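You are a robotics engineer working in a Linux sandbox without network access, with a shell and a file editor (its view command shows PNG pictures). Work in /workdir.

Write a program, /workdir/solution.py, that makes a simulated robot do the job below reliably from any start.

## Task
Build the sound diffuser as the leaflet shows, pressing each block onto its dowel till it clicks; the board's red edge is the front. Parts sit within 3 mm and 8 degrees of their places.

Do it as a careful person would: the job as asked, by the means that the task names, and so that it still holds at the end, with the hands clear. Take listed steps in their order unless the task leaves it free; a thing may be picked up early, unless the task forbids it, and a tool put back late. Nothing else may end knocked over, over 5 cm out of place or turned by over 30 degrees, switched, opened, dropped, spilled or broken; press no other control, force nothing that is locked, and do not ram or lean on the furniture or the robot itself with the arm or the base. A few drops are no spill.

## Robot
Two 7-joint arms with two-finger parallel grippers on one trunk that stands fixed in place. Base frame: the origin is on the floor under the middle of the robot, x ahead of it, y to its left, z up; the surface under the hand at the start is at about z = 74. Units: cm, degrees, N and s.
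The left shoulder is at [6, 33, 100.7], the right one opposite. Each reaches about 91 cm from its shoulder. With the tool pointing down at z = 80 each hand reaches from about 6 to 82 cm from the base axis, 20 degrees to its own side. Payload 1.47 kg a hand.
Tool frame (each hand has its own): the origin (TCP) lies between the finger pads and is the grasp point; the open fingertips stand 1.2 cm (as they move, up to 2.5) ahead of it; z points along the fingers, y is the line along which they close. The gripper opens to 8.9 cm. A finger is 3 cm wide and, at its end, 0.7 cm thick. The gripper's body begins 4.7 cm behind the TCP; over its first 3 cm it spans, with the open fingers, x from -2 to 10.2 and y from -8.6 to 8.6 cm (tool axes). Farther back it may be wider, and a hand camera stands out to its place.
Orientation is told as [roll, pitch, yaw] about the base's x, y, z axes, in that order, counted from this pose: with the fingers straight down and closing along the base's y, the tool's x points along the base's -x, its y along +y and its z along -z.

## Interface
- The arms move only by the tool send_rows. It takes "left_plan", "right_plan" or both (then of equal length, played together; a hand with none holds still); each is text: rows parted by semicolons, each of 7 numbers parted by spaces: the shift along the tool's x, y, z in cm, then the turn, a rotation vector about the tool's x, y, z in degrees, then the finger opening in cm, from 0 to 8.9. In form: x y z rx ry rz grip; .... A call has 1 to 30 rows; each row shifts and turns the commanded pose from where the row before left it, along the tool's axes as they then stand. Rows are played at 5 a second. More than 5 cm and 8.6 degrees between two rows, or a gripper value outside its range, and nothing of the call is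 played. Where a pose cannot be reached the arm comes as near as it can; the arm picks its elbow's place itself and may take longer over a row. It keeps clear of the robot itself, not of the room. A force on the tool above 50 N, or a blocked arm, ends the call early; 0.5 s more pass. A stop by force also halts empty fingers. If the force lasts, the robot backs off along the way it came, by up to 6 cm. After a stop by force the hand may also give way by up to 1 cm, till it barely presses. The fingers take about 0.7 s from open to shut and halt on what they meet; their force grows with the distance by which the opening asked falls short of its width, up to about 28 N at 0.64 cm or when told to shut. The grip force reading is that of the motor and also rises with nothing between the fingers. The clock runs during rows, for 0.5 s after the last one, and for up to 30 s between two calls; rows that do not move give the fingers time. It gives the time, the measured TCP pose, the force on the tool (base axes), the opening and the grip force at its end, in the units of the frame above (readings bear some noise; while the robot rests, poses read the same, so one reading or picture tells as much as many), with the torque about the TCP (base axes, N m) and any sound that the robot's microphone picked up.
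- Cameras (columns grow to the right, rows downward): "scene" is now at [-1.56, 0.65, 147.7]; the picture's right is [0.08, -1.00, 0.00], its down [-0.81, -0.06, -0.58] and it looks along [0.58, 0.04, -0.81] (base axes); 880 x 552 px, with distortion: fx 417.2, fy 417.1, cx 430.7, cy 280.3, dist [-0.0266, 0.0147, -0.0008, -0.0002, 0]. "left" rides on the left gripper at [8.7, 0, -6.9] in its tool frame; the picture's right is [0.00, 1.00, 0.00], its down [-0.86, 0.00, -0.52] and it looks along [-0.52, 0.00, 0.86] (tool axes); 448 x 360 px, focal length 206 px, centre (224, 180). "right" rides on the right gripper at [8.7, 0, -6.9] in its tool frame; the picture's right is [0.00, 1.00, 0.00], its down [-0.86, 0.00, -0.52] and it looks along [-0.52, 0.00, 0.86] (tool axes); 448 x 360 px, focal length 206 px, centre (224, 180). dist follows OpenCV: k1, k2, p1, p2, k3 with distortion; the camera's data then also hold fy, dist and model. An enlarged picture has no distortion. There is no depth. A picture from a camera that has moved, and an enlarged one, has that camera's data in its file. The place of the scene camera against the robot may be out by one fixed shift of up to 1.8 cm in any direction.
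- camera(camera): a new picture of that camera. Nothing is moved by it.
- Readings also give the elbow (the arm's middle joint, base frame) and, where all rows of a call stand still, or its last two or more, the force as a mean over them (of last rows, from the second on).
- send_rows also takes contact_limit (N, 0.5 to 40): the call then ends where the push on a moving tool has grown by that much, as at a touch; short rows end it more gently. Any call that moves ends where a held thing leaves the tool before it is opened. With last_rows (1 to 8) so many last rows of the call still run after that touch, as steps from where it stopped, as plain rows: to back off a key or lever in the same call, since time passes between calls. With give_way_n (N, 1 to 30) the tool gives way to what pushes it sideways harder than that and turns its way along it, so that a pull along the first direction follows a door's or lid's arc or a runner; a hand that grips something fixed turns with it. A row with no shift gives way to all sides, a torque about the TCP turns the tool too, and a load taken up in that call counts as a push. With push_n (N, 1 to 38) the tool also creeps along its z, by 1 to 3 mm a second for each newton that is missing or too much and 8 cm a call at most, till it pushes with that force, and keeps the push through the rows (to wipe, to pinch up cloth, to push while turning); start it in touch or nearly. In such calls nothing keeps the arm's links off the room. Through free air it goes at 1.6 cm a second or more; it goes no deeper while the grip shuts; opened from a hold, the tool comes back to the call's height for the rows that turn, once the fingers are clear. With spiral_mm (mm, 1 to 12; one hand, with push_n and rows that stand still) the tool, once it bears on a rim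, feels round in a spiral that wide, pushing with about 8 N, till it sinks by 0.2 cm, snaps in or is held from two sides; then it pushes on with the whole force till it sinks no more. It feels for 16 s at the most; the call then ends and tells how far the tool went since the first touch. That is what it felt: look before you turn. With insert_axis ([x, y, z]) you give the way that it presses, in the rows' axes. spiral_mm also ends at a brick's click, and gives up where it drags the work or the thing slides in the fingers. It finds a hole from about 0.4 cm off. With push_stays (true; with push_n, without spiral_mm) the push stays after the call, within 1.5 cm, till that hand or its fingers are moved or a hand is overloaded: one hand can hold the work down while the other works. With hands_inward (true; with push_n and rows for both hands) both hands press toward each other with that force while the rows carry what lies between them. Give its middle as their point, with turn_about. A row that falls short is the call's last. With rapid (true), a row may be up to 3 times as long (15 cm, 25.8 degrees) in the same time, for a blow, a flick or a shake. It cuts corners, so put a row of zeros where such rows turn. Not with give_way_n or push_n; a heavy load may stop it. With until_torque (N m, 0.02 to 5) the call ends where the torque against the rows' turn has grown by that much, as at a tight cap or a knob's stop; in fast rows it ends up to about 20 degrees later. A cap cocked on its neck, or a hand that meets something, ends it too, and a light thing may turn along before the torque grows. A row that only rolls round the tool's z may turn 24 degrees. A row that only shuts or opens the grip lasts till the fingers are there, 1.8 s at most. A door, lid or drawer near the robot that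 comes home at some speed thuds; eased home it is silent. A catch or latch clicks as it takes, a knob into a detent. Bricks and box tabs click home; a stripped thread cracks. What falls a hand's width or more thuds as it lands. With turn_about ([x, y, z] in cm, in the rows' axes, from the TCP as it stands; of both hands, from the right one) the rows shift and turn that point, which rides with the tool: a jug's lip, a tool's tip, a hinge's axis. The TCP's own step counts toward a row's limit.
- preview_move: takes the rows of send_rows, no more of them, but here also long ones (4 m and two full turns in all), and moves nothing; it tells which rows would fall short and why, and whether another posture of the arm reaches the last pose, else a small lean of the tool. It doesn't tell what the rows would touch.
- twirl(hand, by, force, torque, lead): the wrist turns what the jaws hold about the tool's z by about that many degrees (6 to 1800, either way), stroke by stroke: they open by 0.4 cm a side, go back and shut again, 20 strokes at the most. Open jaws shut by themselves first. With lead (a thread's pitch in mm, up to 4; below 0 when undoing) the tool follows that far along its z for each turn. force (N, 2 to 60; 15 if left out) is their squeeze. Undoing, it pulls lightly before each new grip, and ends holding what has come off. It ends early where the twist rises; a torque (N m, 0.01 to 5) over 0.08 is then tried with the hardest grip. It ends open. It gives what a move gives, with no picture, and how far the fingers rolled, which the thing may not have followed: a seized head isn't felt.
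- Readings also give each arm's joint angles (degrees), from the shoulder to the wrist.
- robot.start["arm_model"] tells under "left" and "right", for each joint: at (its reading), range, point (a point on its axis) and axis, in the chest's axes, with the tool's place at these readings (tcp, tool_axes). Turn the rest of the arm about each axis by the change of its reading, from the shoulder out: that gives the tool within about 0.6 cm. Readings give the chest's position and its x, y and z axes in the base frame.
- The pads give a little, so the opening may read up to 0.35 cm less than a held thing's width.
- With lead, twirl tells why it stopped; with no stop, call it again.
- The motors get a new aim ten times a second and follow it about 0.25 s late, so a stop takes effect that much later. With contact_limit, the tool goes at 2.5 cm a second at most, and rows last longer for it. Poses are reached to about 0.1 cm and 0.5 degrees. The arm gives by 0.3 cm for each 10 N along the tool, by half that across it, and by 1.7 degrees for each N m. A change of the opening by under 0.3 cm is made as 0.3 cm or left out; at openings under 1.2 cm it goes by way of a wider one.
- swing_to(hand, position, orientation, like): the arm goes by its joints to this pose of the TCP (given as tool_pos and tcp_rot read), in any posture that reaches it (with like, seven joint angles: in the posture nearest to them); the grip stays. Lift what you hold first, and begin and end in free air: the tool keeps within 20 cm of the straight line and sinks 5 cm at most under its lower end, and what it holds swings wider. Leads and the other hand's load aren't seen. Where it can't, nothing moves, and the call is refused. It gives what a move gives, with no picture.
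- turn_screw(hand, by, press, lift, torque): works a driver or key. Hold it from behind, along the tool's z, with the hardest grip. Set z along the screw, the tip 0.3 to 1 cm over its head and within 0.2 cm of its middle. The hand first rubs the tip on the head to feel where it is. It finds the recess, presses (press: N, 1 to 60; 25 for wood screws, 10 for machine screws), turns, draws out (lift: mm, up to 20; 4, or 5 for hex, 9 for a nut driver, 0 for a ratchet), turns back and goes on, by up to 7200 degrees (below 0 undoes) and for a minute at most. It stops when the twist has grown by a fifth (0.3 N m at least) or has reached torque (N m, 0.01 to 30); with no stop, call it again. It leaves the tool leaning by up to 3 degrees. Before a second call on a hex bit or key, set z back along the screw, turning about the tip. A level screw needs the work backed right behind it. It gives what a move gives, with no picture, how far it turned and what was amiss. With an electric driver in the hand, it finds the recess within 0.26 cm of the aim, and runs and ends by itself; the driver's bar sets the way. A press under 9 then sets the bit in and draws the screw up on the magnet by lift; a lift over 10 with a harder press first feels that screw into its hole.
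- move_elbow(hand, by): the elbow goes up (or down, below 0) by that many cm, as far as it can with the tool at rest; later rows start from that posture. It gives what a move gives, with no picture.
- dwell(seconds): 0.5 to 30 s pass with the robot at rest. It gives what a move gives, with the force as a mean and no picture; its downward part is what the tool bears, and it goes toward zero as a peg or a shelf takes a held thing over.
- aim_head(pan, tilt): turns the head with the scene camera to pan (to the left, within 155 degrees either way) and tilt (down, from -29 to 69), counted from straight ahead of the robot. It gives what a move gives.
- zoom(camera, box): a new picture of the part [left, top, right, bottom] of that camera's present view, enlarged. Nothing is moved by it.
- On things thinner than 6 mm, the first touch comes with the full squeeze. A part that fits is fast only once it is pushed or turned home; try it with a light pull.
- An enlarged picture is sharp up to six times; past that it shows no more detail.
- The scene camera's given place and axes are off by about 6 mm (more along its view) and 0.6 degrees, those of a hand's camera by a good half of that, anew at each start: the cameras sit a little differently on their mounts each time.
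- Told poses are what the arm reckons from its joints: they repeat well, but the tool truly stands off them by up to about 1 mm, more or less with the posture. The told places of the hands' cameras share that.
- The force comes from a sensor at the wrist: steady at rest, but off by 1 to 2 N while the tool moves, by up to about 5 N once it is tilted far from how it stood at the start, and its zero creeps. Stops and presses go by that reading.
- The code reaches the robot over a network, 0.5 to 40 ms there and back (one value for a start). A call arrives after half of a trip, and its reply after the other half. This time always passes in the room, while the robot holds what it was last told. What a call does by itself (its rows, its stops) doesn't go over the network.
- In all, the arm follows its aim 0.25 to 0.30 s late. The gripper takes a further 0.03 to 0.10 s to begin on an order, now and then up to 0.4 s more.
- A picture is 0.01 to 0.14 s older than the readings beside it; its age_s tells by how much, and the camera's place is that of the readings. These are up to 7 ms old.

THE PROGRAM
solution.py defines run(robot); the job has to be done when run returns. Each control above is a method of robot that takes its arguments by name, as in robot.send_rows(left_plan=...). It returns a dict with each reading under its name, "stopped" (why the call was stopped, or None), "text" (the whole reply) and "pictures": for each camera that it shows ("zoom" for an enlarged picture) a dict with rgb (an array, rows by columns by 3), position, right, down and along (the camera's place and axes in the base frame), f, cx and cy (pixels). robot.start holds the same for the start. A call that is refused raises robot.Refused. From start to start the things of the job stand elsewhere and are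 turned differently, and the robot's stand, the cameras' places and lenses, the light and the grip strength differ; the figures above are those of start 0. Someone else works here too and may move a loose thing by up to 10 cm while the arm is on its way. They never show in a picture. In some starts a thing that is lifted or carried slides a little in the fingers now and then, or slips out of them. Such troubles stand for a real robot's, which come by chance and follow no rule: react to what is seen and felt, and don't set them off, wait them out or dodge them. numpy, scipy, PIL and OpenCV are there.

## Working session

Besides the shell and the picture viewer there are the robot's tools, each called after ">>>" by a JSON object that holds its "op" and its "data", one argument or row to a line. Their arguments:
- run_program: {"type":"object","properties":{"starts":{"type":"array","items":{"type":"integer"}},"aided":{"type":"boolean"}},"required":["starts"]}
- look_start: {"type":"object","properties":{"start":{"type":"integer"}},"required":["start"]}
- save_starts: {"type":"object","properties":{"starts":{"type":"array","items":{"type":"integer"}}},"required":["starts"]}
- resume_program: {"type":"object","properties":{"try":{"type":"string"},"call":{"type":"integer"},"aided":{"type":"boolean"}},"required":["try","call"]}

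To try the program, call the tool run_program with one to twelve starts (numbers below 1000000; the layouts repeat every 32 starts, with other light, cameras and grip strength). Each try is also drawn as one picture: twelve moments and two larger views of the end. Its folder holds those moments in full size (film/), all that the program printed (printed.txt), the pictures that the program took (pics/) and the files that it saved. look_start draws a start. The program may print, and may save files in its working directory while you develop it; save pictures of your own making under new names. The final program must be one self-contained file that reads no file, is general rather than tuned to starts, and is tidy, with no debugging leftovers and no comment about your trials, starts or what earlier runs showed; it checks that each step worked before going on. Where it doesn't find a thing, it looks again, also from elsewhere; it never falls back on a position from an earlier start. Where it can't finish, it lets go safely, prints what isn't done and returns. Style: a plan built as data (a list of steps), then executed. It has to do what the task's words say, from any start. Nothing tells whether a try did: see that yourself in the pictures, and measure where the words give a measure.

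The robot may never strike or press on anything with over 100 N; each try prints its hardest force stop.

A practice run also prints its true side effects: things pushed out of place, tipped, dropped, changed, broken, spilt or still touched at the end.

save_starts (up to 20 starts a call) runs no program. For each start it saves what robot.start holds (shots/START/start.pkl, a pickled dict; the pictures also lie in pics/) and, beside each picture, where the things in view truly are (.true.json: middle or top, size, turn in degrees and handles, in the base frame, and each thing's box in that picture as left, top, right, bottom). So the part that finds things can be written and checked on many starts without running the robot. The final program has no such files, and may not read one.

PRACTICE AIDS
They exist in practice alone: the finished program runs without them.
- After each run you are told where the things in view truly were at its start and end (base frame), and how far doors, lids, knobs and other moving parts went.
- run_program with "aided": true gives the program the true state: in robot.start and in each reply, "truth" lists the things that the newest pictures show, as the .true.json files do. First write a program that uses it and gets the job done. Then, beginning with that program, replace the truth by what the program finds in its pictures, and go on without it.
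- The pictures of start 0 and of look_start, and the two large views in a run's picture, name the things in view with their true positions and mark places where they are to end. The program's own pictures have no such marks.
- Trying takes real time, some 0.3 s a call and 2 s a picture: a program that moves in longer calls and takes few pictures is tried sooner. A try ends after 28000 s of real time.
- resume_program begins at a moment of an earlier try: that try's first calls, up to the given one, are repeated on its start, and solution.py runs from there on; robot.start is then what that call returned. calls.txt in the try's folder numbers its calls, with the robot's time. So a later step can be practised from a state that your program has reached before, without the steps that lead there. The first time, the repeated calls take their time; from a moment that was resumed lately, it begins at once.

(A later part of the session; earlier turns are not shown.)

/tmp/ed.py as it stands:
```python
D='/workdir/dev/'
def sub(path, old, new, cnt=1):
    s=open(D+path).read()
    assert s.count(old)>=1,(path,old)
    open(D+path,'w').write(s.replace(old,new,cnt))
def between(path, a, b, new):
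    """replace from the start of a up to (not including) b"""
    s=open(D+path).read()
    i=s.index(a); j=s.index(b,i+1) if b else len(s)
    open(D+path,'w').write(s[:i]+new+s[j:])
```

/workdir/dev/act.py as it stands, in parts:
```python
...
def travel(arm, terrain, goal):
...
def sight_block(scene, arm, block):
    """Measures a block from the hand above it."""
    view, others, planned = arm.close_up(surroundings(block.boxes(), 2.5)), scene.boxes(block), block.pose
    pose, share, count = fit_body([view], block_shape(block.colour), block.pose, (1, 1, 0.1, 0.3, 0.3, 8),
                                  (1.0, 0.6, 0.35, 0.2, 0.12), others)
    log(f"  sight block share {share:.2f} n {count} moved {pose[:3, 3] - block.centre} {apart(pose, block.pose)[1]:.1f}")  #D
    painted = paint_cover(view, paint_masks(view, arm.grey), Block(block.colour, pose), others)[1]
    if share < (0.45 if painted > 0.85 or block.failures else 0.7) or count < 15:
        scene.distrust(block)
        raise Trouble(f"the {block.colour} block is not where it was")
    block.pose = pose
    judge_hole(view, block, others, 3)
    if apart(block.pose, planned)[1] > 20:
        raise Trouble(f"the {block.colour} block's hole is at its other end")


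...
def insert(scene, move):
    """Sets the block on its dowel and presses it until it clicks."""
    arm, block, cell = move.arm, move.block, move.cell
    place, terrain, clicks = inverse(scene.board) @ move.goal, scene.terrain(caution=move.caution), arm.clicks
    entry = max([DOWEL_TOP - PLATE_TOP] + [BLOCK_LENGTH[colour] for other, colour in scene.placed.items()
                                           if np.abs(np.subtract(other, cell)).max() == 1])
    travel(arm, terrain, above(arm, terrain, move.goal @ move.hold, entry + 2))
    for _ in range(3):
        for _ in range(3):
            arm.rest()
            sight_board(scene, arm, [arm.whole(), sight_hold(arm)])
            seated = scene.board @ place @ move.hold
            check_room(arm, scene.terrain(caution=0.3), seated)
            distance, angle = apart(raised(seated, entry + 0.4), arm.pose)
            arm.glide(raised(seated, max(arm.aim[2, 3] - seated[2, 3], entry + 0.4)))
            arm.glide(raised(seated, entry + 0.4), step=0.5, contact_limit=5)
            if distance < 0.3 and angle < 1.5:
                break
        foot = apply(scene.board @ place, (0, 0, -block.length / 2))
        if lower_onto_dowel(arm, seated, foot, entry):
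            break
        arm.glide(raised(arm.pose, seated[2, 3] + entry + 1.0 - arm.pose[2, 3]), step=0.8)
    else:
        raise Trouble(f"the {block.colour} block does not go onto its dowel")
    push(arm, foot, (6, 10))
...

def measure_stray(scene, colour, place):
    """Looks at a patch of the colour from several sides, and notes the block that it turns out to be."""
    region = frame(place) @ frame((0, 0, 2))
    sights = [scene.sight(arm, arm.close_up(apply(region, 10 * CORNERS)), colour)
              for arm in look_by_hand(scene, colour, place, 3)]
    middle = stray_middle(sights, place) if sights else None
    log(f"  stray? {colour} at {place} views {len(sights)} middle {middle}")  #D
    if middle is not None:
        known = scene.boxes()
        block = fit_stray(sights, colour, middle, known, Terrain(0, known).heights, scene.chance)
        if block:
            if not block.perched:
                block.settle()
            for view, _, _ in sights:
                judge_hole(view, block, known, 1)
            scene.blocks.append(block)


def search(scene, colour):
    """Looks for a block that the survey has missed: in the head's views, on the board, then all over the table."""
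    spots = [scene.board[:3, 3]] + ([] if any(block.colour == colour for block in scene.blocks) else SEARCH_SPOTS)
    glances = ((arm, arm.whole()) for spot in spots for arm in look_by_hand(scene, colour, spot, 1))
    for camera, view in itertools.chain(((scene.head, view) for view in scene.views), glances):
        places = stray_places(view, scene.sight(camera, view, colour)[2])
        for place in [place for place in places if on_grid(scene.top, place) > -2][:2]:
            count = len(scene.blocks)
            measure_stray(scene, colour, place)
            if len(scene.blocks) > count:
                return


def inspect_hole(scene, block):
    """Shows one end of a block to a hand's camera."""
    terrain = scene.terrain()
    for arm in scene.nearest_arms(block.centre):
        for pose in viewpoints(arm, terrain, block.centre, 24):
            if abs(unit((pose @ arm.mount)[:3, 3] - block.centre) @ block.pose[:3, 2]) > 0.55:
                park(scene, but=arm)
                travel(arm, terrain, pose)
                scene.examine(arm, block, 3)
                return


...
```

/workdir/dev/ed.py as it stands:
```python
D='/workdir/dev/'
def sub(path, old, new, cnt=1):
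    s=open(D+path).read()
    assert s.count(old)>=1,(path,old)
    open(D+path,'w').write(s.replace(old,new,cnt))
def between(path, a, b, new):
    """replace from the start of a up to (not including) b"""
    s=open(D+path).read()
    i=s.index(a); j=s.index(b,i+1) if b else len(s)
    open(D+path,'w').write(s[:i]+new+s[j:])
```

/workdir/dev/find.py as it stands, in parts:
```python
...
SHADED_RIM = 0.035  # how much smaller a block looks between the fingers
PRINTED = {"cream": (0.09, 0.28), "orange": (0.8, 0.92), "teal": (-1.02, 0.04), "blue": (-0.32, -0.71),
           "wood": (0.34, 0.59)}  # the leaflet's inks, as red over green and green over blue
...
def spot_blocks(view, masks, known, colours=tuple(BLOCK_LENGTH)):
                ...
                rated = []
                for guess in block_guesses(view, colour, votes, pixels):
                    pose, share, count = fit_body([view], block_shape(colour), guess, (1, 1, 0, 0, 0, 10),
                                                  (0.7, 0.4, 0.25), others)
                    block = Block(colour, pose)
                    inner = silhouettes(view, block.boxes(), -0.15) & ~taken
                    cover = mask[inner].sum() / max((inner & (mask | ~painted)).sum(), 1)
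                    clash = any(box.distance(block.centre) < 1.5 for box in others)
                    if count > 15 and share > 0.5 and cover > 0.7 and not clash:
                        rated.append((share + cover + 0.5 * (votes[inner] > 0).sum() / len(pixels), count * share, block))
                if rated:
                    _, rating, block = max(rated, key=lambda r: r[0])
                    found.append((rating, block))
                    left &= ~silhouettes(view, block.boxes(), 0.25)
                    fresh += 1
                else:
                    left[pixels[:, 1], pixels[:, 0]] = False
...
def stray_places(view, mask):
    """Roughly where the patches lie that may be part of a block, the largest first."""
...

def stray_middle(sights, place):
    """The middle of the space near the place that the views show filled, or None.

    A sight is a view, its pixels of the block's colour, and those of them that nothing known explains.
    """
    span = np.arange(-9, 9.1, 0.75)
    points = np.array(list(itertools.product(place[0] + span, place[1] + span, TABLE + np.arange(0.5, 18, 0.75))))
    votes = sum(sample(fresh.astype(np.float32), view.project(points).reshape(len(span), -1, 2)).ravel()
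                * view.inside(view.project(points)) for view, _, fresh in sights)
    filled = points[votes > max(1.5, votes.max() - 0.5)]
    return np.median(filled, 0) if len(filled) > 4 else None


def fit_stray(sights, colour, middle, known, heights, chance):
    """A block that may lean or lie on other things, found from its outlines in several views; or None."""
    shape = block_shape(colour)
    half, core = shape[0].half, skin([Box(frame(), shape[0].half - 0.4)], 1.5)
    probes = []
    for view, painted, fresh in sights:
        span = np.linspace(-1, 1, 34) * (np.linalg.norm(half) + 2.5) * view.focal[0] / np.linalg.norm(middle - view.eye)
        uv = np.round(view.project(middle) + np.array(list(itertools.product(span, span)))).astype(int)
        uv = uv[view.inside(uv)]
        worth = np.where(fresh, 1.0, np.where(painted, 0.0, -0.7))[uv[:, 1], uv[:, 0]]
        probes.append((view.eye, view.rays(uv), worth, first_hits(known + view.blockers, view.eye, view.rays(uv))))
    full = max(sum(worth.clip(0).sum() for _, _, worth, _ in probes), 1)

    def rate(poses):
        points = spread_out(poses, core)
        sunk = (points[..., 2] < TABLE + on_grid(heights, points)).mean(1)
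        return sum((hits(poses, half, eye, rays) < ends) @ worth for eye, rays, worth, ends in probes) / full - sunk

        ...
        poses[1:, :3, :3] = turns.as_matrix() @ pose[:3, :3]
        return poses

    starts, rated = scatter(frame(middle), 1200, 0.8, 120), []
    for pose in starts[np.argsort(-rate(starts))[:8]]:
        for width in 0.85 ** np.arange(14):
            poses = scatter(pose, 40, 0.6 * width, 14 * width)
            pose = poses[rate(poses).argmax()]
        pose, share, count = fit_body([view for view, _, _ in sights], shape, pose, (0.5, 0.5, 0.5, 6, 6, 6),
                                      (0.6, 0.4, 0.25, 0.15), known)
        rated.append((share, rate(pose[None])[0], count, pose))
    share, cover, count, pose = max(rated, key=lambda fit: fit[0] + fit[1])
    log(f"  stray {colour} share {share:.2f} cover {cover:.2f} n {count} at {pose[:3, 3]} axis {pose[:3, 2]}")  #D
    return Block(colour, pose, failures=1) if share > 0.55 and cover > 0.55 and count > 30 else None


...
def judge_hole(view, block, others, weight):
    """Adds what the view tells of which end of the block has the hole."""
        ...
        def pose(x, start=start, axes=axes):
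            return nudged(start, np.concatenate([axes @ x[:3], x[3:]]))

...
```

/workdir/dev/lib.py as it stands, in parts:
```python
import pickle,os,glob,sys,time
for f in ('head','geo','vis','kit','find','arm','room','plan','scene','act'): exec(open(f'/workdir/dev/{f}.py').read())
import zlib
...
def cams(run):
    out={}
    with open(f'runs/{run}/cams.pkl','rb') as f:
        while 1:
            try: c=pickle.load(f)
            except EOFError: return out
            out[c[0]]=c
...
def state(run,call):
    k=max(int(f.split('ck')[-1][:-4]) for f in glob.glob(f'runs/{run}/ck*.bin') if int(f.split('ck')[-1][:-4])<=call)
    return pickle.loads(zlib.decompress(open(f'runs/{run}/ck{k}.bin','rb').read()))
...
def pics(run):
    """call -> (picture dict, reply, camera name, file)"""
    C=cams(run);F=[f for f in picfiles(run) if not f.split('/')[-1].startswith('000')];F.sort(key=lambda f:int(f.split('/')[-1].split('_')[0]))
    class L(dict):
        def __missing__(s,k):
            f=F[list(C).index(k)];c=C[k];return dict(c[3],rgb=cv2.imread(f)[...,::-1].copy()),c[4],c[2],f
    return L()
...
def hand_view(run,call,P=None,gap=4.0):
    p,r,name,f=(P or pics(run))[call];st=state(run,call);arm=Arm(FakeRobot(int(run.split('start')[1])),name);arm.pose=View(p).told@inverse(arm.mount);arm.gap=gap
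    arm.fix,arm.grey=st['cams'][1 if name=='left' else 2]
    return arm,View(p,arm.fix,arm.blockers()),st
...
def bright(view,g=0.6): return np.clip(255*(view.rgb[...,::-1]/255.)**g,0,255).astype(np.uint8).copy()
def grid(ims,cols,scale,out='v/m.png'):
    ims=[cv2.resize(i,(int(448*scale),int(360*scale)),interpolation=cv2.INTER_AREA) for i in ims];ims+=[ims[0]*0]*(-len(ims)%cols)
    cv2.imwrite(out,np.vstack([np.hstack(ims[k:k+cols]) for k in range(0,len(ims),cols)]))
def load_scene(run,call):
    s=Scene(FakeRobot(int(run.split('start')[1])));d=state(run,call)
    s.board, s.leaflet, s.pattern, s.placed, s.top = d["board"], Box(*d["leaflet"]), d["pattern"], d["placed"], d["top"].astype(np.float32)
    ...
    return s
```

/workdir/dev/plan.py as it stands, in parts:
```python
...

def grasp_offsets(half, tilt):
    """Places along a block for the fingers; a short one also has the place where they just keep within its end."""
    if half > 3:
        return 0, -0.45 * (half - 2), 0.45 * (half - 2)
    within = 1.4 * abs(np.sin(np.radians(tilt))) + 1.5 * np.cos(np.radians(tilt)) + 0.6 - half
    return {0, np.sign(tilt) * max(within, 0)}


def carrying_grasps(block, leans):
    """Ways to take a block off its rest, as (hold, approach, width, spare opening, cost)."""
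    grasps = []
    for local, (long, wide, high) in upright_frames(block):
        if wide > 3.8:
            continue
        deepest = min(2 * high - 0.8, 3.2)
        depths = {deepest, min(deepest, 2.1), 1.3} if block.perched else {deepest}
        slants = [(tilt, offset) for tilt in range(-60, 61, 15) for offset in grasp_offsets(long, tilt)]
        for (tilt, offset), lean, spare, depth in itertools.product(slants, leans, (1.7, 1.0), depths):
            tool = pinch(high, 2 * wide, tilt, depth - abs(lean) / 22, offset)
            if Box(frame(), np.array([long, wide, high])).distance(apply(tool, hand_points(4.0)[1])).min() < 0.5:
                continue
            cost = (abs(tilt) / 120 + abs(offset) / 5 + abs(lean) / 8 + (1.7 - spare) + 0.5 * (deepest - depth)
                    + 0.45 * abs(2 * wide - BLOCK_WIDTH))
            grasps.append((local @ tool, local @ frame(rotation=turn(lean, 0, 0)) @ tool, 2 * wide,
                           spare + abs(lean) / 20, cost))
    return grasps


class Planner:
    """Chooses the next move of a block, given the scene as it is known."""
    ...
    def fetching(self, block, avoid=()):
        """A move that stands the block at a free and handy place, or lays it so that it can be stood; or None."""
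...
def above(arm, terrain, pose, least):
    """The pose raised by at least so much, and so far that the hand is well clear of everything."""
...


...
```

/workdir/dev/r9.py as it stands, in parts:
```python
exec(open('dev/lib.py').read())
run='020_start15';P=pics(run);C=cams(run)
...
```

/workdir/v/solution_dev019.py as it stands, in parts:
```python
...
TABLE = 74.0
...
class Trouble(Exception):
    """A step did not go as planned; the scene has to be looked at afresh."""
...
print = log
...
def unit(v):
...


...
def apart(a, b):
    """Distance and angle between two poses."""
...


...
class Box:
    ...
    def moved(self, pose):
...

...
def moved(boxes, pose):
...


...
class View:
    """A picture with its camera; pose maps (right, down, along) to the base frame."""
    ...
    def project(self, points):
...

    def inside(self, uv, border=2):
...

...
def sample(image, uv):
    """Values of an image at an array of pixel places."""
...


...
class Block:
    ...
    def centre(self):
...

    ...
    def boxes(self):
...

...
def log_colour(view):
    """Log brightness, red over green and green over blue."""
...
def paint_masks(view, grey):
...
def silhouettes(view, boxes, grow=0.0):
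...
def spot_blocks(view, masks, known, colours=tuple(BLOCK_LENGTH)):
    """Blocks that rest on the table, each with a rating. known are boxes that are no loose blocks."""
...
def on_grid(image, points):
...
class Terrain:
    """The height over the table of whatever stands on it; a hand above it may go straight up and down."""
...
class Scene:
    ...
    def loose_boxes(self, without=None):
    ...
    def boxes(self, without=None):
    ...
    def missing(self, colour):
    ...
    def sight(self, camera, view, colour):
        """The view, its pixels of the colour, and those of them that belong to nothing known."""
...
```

```bash
cd /workdir && cat > dev/r10.py <<'EOF'
exec(open('dev/lib.py').read().replace("exec(open(f'/workdir/dev/{f}.py').read())","exec(open(f'/workdir/dev/{f}.py').read().replace('count * share, block))','(count * share,share,count,cover), block))'))"))
for run in sorted(glob.glob('runs/'+sys.argv[1])):
    run=run[5:];P=pics(run);C=cams(run);cks=sorted(int(f.split('ck')[-1][:-4]) for f in glob.glob(f'runs/{run}/ck*.bin'))
    s=load_scene(run,cks[0]);have=s.blocks;s.blocks=[];F=[]
    for c in [c for c in C if c>cks[0] and C[c][2]=='scene' and C[c][1]=='zoom'][:2]:
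        view=View(P[c][0],s.head.fix);F+=spot_blocks(view,paint_masks(view,s.head.grey),s.boxes())
    F.sort(key=lambda f:-f[0][0]);U=[]
    for r,b in F:
        if all(np.linalg.norm(b.centre-u.centre)>2.5 for _,u in U):U.append((r,b))
    o=[]
    for r,b in U:
        ok=any(h.colour==b.colour and np.linalg.norm(h.centre-b.centre)<2.5 for h in have)
        if not ok or r[1]<.72 or r[0]<16:o.append('%s%s %.2f/%d'%('' if ok else 'X',b.colour[0],r[1],r[2]))
    print(run,len(have),o,flush=True)
EOF
(python dev/r10.py '017*' > v/o1.txt 2>&1 &); python dev/r10.py '019*'; python dev/r10.py '020*'; cat v/o1.txt
```

```text
019_start11 19 ['o 0.70/32']
019_start20 19 []
019_start21 19 []
019_start3 19 []
019_start4 19 ['Xc 0.53/17']
019_start5 19 []
019_start6 19 []
019_start7 19 []
020_start10 19 []
020_start12 19 ['b 0.63/39', 'o 0.54/25']
020_start13 18 []
020_start14 19 []
020_start15 19 []
020_start9 19 ['Xc 0.54/20']
017_start1 19 ['Xc 0.53/17']
017_start11 19 []
017_start16 19 []
017_start2 19 []
017_start20 19 []
017_start21 19 []
017_start25 19 ['o 0.62/25']
017_start26 19 ['o 0.65/26']
017_start29 19 ['b 0.68/42']
017_start3 19 ['Xc 0.56/18']
017_start31 19 []
017_start6 19 ['o 0.70/28']
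```

```bash
cd /workdir && cat > /tmp/e.py <<'EOF'
exec(open('dev/ed.py').read())
sub('find.py','if count > 15 and share > 0.5 and cover > 0.7 and not clash:','if count > 15 and share > LEAST_EDGE_SHARE[colour] and cover > 0.7 and not clash:')
sub('find.py','PRINTED = {','''LEAST_EDGE_SHARE = {"cream": 0.68, "orange": 0.5, "teal": 0.5, "blue": 0.5}  # sawdust has the colour of cream
PRINTED = {''')
between('find.py','def stray_middle(','def fit_stray(','''def stray_middle(sights, eye, place):
    """The middle of the space that the views show filled, along the line from the eye through the place; or None.

    A sight is a view, its pixels of the block's colour, and those of them that nothing known explains.
    """
    span = np.arange(-9, 9.1, 0.75)
    points = np.array(list(itertools.product(place[0] + span, place[1] + span, TABLE + np.arange(0.5, 18, 0.75))))
    votes = sum(sample(fresh.astype(np.float32), view.project(points).reshape(len(span), -1, 2)).ravel()
                * view.inside(view.project(points)) for view, _, fresh in sights)
    votes *= np.linalg.norm(np.cross(points - eye, unit(place - eye)), axis=1) < 3
    filled = points[votes > max(1.5, votes.max() - 0.5)]
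    return np.median(filled, 0) if len(filled) > 4 else None


''')
sub('find.py','if share > 0.55 and cover > 0.55 and count > 30 else None','if min(share, cover) > 0.42 and share + cover > 1.1 and count > 30 else None')
sub('act.py','def measure_stray(scene, colour, place):','def measure_stray(scene, colour, eye, place):')
sub('act.py','stray_middle(sights, place)','stray_middle(sights, eye, place)')
between('act.py','    for camera, view in itertools.chain(((scene.head','def inspect_hole','''    count, tried = len(scene.blocks), []
    for camera, view in itertools.chain(((scene.head, view) for view in scene.views), glances):
        places = stray_places(view, scene.sight(camera, view, colour)[2])
        for place in [place for place in places if on_grid(scene.top, place) > -2][:3]:
            if all(np.linalg.norm(place - other) > 1.5 for other in tried):
                tried.append(place)
                measure_stray(scene, colour, view.eye, place)
            if len(scene.blocks) > count:
                return


''')
sub('act.py','''    judge_hole(view, block, others, 3)
    if apart(block.pose, planned)[1] > 20:''','''    if not block.perched:
        judge_hole(view, block, others, 3)
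    if apart(block.pose, planned)[1] > 20:''')
sub('act.py','''    travel(arm, terrain, above(arm, terrain, move.goal @ move.hold, entry + 2))
''','''    strays = scene.missing(block.colour) > 1
    travel(arm, terrain, above(arm, terrain, move.goal @ move.hold, entry + (8 if strays else 2)))
''')
sub('act.py','''            if distance < 0.3 and angle < 1.5:''','''            if arm.pose[2, 3] > seated[2, 3] + entry + 1.0:
                raise Trouble("something is in the way on the board")
            if distance < 0.3 and angle < 1.5:''')
between('plan.py','def grasp_offsets(','    within = ','''def grasp_offsets(half, tilt, anywhere):
    """Places along a block for the fingers; a short one also has the place where they just keep within its end."""
    if anywhere:
        return np.linspace(-1, 1, 2 * round(half / 1.5) + 1) * (half - 0.6)
    if half > 3:
        return 0, -0.45 * (half - 2), 0.45 * (half - 2)
''')
sub('plan.py','grasp_offsets(long, tilt)]','grasp_offsets(long, tilt, block.perched)]')
EOF
python /tmp/e.py; cat > dev/r11.py <<'EOF'
exec(open('dev/lib.py').read())
def tilt(p): return np.degrees(np.arccos(min(1,-p[2,2])))*np.sign(p[2,0]+1e-6)
run='020_start15';P=pics(run);C=cams(run)
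for ck,end,place in ((210,222,[70.24,11.24,78]),(210,245,[70.35,11.25,78]),(314,334,[70.35,12.03,78]),(437,457,[70.64,12.9,78]),(498,510,[70.05,8.46,78]),(498,518,[70.47,12.55,78]),(210,230,[74.18,3.78,78])):
    s=load_scene(run,ck);s.blocks=[b for b in s.blocks if np.linalg.norm(b.centre[:2]-(76,4))>3 and not b.perched];sights=[]
    for c in [c for c in C if c<=end and C[c][2]!='scene'][-3:]:
        arm,view,_=hand_view(run,c,P,5.7);sights.append(s.sight(arm,view,'cream'))
    m=stray_middle(sights,np.array([-1.5,.6,147.7]),np.array(place));print(place,m)
    if m is not None: known=s.boxes();print(bool(fit_stray(sights,'cream',m,known,Terrain(0,known).heights,s.chance)))
for run,c in (('020_start9',1126),('020_start10',1124),('020_start10',1152)):
    s=load_scene(run,c)
    for b in s.blocks:
        if b.perched:
            t=time.time();m=Planner(s,1).fetching(b) or Planner(s,.4).fetching(b)
            print(run,b.centre,b.failures,m and (m.arm.name,tilt(b.pose@m.approach),m.hold[:3,3],apart(m.hold,m.approach)[1],m.opening,m.cost),time.time()-t)
EOF
python dev/r11.py
```

```text
[70.24, 11.24, 78] [69.49 11.24 79.38]
  stray cream share 0.89 cover 0.48 n 93 at [69.85 11.28 77.79] axis [ 0.26 -0.96  0.01]
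True
[70.35, 11.25, 78] [69.6  11.25 79.75]
  stray cream share 0.56 cover 0.52 n 63 at [69.6  11.16 79.15] axis [ 0.25 -0.97  0.01]
False
[70.35, 12.03, 78] [69.6  12.03 79.75]
  stray cream share 0.89 cover 0.48 n 93 at [69.9  11.99 77.83] axis [-0.22  0.98 -0.01]
True
[70.64, 12.9, 78] [69.14 12.15 79.75]
  stray cream share 0.36 cover 0.45 n 43 at [69.74 11.28 79.04] axis [0.11 0.35 0.93]
False
[70.05, 8.46, 78] [70.05  8.46 77.5 ]
  stray cream share 0.84 cover 0.42 n 112 at [69.76  8.6  77.83] axis [-0.04 -0.43  0.9 ]
False
[70.47, 12.55, 78] [68.97 11.8  79.75]
  stray cream share 0.29 cover 0.45 n 42 at [69.71 10.09 78.97] axis [ 0.34  0.43 -0.84]
False
[74.18, 3.78, 78] [77.18  4.53 75.62]
  stray cream share 0.36 cover 0.48 n 52 at [76.86  3.72 76.15] axis [-0.41 -0.22 -0.89]
False
020_start9 [64.33  3.14 80.97] 1 ('left', np.float64(22.82890878316467), array([0.  , 1.55, 5.1 ]), np.float64(0.0), np.float64(5.7), np.float64(4.529919800719654)) 0.5981619358062744
020_start10 [ 63.27 -17.81  80.36] 2 ('right', np.float64(-45.879700409268004), array([1.55, 0.  , 5.1 ]), np.float64(0.0), np.float64(5.700000000000002), np.float64(4.396637634279963)) 0.698514461517334
020_start10 [ 64.33 -17.19  80.29] 2 ('right', np.float64(-60.2467341728489), array([2.4 , 0.  , 5.26]), np.float64(0.0), np.float64(5.700000000000002), np.float64(5.33625510581739)) 0.6545791625976562
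```

```bash
cd /workdir && sed -n '/^def fit_widely/,$p' dev/vis.py && cat > /tmp/e.py <<'EOF'
exec(open('dev/ed.py').read())
sub('find.py','''(0.5, 0.5, 0.5, 6, 6, 6),
                                      (0.6, 0.4, 0.25, 0.15), known)''','''(0.7, 0.7, 0.7, 6, 6, 6),
                                      (0.6, 0.4, 0.25, 0.15), known, 8)''')
sub('find.py','if min(share, cover) > 0.42 and share + cover > 1.1 and count > 30 else None','if cover > 0.3 and share > 0.55 and share + cover > 1.1 and count > 30 else None')
EOF
python /tmp/e.py; sed -i 's/^for run,c in/if 0:\n  pass\nfor run,c in () and /; s/() and  (/() and (/' dev/r11.py; time python dev/r11.py
```

```text
def fit_widely(sightings, model, spread, reaches, tries):
    """The best of fits from scattered starts, since parallel edges can be taken for each other."""
    chance, best = np.random.default_rng(0), fit_edges(sightings, model, spread, reaches)
    for k in range(1, tries):
        start = best[0] * (k % 2) + chance.normal(0, spread) * 0.6
        best = max(best, fit_edges(sightings, model, spread, reaches, start=start), key=lambda fit: fit[1])
    return best


def fit_body(views, boxes, pose, spread, reaches, others=(), tries=1):
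    """The pose of one body as the views show it, the share of its edges found, and their number."""
    def model(x):
        return [(view.pose, nudged(pose, x)) for view in views]

    x, share, count = fit_widely([(view, boxes, others) for view in views], model, spread, reaches, tries)
    return nudged(pose, x), share, count


[70.24, 11.24, 78] [69.49 11.24 79.38]
  stray cream share 0.97 cover 0.48 n 101 at [69.88 11.28 77.75] axis [ 0.26 -0.97  0.01]
True
[70.35, 11.25, 78] [69.6  11.25 79.75]
  stray cream share 0.92 cover 0.48 n 96 at [69.84 11.28 77.85] axis [-0.28  0.96 -0.01]
True
[70.35, 12.03, 78] [69.6  12.03 79.75]
  stray cream share 0.89 cover 0.48 n 93 at [69.91 11.98 77.81] axis [-0.22  0.98 -0.01]
True
[70.64, 12.9, 78] [69.14 12.15 79.75]
  stray cream share 0.43 cover 0.43 n 62 at [69.98 11.42 78.77] axis [ 0.09 -0.26 -0.96]
False
[70.05, 8.46, 78] [70.05  8.46 77.5 ]
  stray cream share 0.84 cover 0.42 n 113 at [69.76  8.6  77.83] axis [-0.04 -0.43  0.9 ]
True
[70.47, 12.55, 78] [68.97 11.8  79.75]
  stray cream share 0.37 cover 0.43 n 50 at [69.92 10.98 78.9 ] axis [-0.05  0.51  0.86]
False
[74.18, 3.78, 78] [77.18  4.53 75.62]
  stray cream share 0.41 cover 0.45 n 55 at [77.47  4.22 75.82] axis [-0.48 -0.18 -0.86]
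False
real	0m23.079s
user	0m24.521s
sys	0m0.899s
```

```bash
cd /workdir && cp dev/find.py /tmp/find0.py && for pen in 0.35 0.15; do sed "s/np.where(painted, 0.0, -0.7)/np.where(painted, 0.0, -$pen)/" /tmp/find0.py > dev/find.py; echo pen $pen; python dev/r11.py | grep stray; done; cp /tmp/find0.py dev/find.py
```

```text
pen 0.35
  stray cream share 0.73 cover 0.52 n 76 at [69.79 11.29 77.86] axis [ 0.26 -0.97  0.  ]
  stray cream share 0.77 cover 0.52 n 80 at [69.74 11.3  77.96] axis [ 0.27 -0.96 -0.02]
  stray cream share 0.85 cover 0.51 n 88 at [69.84 12.04 77.86] axis [ 0.24 -0.97 -0.04]
  stray cream share 0.42 cover 0.45 n 52 at [69.97 11.5  78.99] axis [-0.04 -0.44 -0.9 ]
  stray cream share 0.84 cover 0.43 n 112 at [69.76  8.61 77.83] axis [-0.04 -0.45  0.89]
  stray cream share 0.37 cover 0.44 n 50 at [70.03 11.42 78.8 ] axis [-0.09  0.42  0.9 ]
  stray cream share 0.37 cover 0.50 n 50 at [77.16  4.2  76.1 ] axis [-0.09  0.49 -0.87]
pen 0.15
  stray cream share 0.69 cover 0.55 n 72 at [69.68 11.4  78.02] axis [-0.29  0.95  0.09]
  stray cream share 0.43 cover 0.59 n 45 at [69.58 11.43 79.99] axis [-0.27  0.95  0.17]
  stray cream share 0.58 cover 0.57 n 60 at [69.59 12.18 79.42] axis [-0.21  0.96  0.17]
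  stray cream share 0.33 cover 0.48 n 48 at [69.88 11.38 79.21] axis [-0.14  0.36  0.92]
  stray cream share 0.81 cover 0.44 n 109 at [69.76  8.6  77.84] axis [-0.05 -0.43  0.9 ]
  stray cream share 0.30 cover 0.45 n 37 at [68.27 10.73 80.42] axis [ 0.09 -0.54 -0.84]
  stray cream share 0.35 cover 0.54 n 50 at [77.12  4.44 75.97] axis [-0.44 -0.22 -0.87]
```

```bash
cd /workdir && grep -B5 "#427 Trouble" runs/020_start13/log.txt | cut -c1-260; echo; grep -B4 "#857 Trouble" runs/020_start14/log.txt | cut -c1-260; echo; grep -A22 "#1259 Trouble" runs/020_start12/log.txt | grep -E "MOVE|hole|Trouble" | cut -c1-150;  grep -B60 "#1259 Trouble" runs/020_start12/log.txt | grep -E "MOVE|hole|lowered" | cut -c1-150; cat > /tmp/q.py <<'EOF'
exec(open('dev/lib.py').read())
run='020_start13';P=pics(run);C=cams(run);s=load_scene(run,340);ims=[]
c=[c for c in C if C[c][2]=='scene' and C[c][1]=='zoom' and c<345][-2:]
for k in c:
    view=View(P[k][0],s.head.fix);uv=view.project(np.array([43.6,-8,76.])).astype(int)
    if 0<uv[0]<view.width:
        sl=np.s_[max(uv[1]-45,0):uv[1]+45,max(uv[0]-56,0):uv[0]+56];M=paint_masks(view,s.head.grey)
        im=bright(view,.9);im2=im.copy();im2[M['orange']]=(255,0,255);im2[M['wood']]=(0,255,0);ims+=[im[sl],im2[sl]]
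        print((log_colour(view)-s.head.grey)[uv[1]-12:uv[1]+6:4,uv[0]])
grid(ims,4,.5)
EOF
python /tmp/q.py
```

```text
 526.3 #418   stray? orange at [42.26 -7.24 78.  ] views 3 middle [44.51 -6.49 76.  ]
 526.3 #418   stray orange share 0.79 cover 0.63 n 99 at [43.65 -8.   76.05] axis [-0.3  -0.95  0.01]
 526.3 #418 MOVE right orange lay from [ 45.33 -41.    76.  ] to [ 48. -46.  76.] tilt -15/-15 cost 2.1 open 5.7 cert 1.0
 534.8 #421   sight block share 0.85 n 34 moved [-0.16  0.13 -0.01] 0.1
 534.8 #421    hole orange end 1 contrast 0.5 w 3
 543.5 #427 Trouble with 'press a orange block on in column 4, row 1 from the front': the right arm did not arrive (None).

1104.9 #843   set down at [ 0.01  0.02 -0.05] F [-0.1  0.3 -0.3]
1106.9 #845 MOVE left teal stand from [63.74 32.31 76.  ] to [61.5  32.   77.75] tilt 45/-45 cost 2.0 open 5.7 cert 1.0
1116.8 #850   sight block share 1.00 n 36 moved [-0.11  0.66 -0.02] 0.7
1131.3 #857    !! ['heard: thud'] None
1131.3 #857 Trouble with 'press a teal block on in column 3, row 2 from the front': the left arm did not arrive (None).

1645.7 #1259 Trouble with 'press a blue block on in column 2, row 3 from the front': the blue block does not go onto its dowel.
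1664.3 #1277    hole blue end 1 contrast 31.2 w 3
1664.3 #1277 MOVE left blue stand from [63.44 21.98 76.  ] to [63.  21.5 79. ] tilt 45/-45 cost 2.0 open 5.7 cert 1.0
1692.3 #1294 MOVE left blue insert from [63.  21.5 79. ] to [67.25 -2.82 80.83] tilt 45/45 cost 3.3 open 5.7 cert 1.0
1699.1 #1299    hole blue end 1 contrast 0.8 w 3
1453.5 #1135 MOVE left blue stand from [ 52.52 -27.55  76.  ] to [ 40.5 -16.   79. ] tilt -30/60 cost 2.9 open 5.7 cert 1.0
1461.6 #1140    hole blue end 1 contrast 1.3 w 3
1485.5 #1155 MOVE right blue insert from [ 40.5 -16.   79. ] to [67.13 -2.7  80.86] tilt -12/-12 cost 2.9 open 5.7 cert 4.0
1495.4 #1161    hole blue end 1 contrast 1.1 w 3
1521.2 #1180    hole blue end -1 contrast 0.5 w 1
1521.2 #1180 MOVE right blue stand from [ 60.09 -31.71  76.  ] to [ 60. -40.  79.] tilt -15/75 cost 2.8 open 5.7 cert 3.0
1526.8 #1183    hole blue end 1 contrast 1.6 w 3
1548.5 #1197 MOVE right blue insert from [ 60. -40.  79.] to [67.13 -2.7  80.86] tilt -12/-12 cost 2.9 open 5.7 cert 6.0
1556.5 #1202    hole blue end 1 contrast 14.2 w 3
1580.1 #1220    lowered to [-0.04 -0.04  1.01] entry 10.0 F [ 0.  -0.4 -0.1] T [ 0.05 -0.01  0.01] stopped in row 30 (right hand): the force on the t
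1605.3 #1236    lowered to [-0.02  0.02  1.06] entry 10.0 F [-0.1 -0.3 -0.4] T [ 0.04 -0.02  0.01] stopped in row 30 (right hand): the force on the t
1627.8 #1252    lowered to [-0.12 -0.07  4.76] entry 10.0 F [ 0.1 -0.2 -0.9] T [ 0.03 -0.03  0.  ] stopped in row 19 (right hand): the force on the t
1633.2 #1254    lowered to [-0.01  0.02  1.04] entry 10.0 F [ 0.2 -0.3  0.3] T [0.05 0.   0.01] stopped in row 13 (right hand): the force on the t
[[0.8  0.6  1.02]
 [0.83 0.59 0.97]
 [0.87 0.58 0.93]
 [0.9  0.58 0.88]
 [0.92 0.57 0.8 ]]
[[0.8  0.59 1.03]
 [0.85 0.58 0.96]
 [0.86 0.58 0.93]
 [0.9  0.58 0.87]
 [0.94 0.56 0.8 ]]
```

View /workdir/v/m.png

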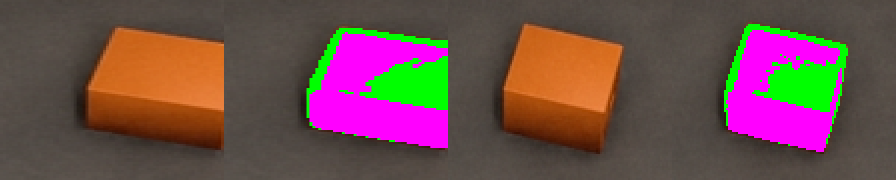

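```bash
cd /workdir && cat > /tmp/q.py <<'EOF'
exec(open('dev/lib.py').read())
for run in sorted(glob.glob('runs/019*')+glob.glob('runs/020*')):
    run=run[5:];P=pics(run);C=cams(run);cks=sorted(int(f.split('ck')[-1][:-4]) for f in glob.glob(f'runs/{run}/ck*.bin'));s=load_scene(run,cks[0])
    W=[];O=[]
    for c in [c for c in C if c>cks[0] and C[c][2]=='scene' and C[c][1]=='zoom'][:2]:
        view=View(P[c][0],s.head.fix);L=log_colour(view)-s.head.grey
        m=silhouettes(view,[Box.between((-10,-8,1.7),(10,8,1.8)).moved(s.board)])&~silhouettes(view,s.loose_boxes(),.5);W.append(L[m])
        m=silhouettes(view,[b.boxes()[0] for b in s.blocks if b.colour=='orange'],-.4)&~silhouettes(view,[b.boxes()[0] for b in s.blocks if b.colour!='orange'],.3);O.append(L[m])
    W,O=np.vstack(W),np.vstack(O);W=W[W[:,0]>.3];O=O[O[:,0]>.3]
    print(run,'wood l,u,v 50/99',np.percentile(W,50,0),np.percentile(W,99,0),'orange 3/50',np.percentile(O,3,0)[1:],np.percentile(O,50,0))
EOF
python /tmp/q.py
```

```text
019_start11 wood l,u,v 50/99 [0.45 0.29 0.58] [0.6  0.43 0.71] orange 3/50 [0.59 0.81] [0.36 0.64 1.01]
019_start20 wood l,u,v 50/99 [0.53 0.28 0.57] [0.72 0.33 0.71] orange 3/50 [0.57 0.78] [0.47 0.63 1.04]
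019_start21 wood l,u,v 50/99 [0.62 0.27 0.52] [0.83 0.33 0.65] orange 3/50 [0.62 0.88] [0.39 0.67 1.12]
019_start3 wood l,u,v 50/99 [0.51 0.29 0.56] [0.68 0.47 0.68] orange 3/50 [0.6  0.83] [0.36 0.66 1.06]
019_start4 wood l,u,v 50/99 [0.62 0.28 0.55] [0.79 0.51 0.68] orange 3/50 [0.61 0.84] [0.39 0.66 1.09]
019_start5 wood l,u,v 50/99 [0.67 0.29 0.55] [0.84 0.56 0.67] orange 3/50 [0.59 0.75] [0.52 0.66 1.09]
019_start6 wood l,u,v 50/99 [0.54 0.27 0.54] [0.72 0.32 0.64] orange 3/50 [0.57 0.79] [0.39 0.63 1.07]
019_start7 wood l,u,v 50/99 [0.62 0.27 0.56] [0.8  0.5  0.69] orange 3/50 [0.58 0.81] [0.43 0.66 1.12]
020_start10 wood l,u,v 50/99 [0.64 0.28 0.56] [0.84 0.34 0.71] orange 3/50 [0.59 0.77] [0.46 0.66 1.11]
020_start12 wood l,u,v 50/99 [0.79 0.29 0.54] [0.98 0.74 0.69] orange 3/50 [0.61 0.84] [0.53 0.68 1.16]
020_start13 wood l,u,v 50/99 [0.91 0.25 0.52] [1.1  0.31 0.65] orange 3/50 [0.59 0.89] [0.58 0.65 1.21]
020_start14 wood l,u,v 50/99 [0.59 0.29 0.56] [0.77 0.5  0.7 ] orange 3/50 [0.61 0.87] [0.39 0.67 1.09]
020_start15 wood l,u,v 50/99 [0.57 0.28 0.58] [0.76 0.47 0.72] orange 3/50 [0.58 0.81] [0.42 0.65 1.15]
020_start9 wood l,u,v 50/99 [0.6  0.27 0.56] [0.78 0.47 0.7 ] orange 3/50 [0.59 0.82] [0.43 0.65 1.15]
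```

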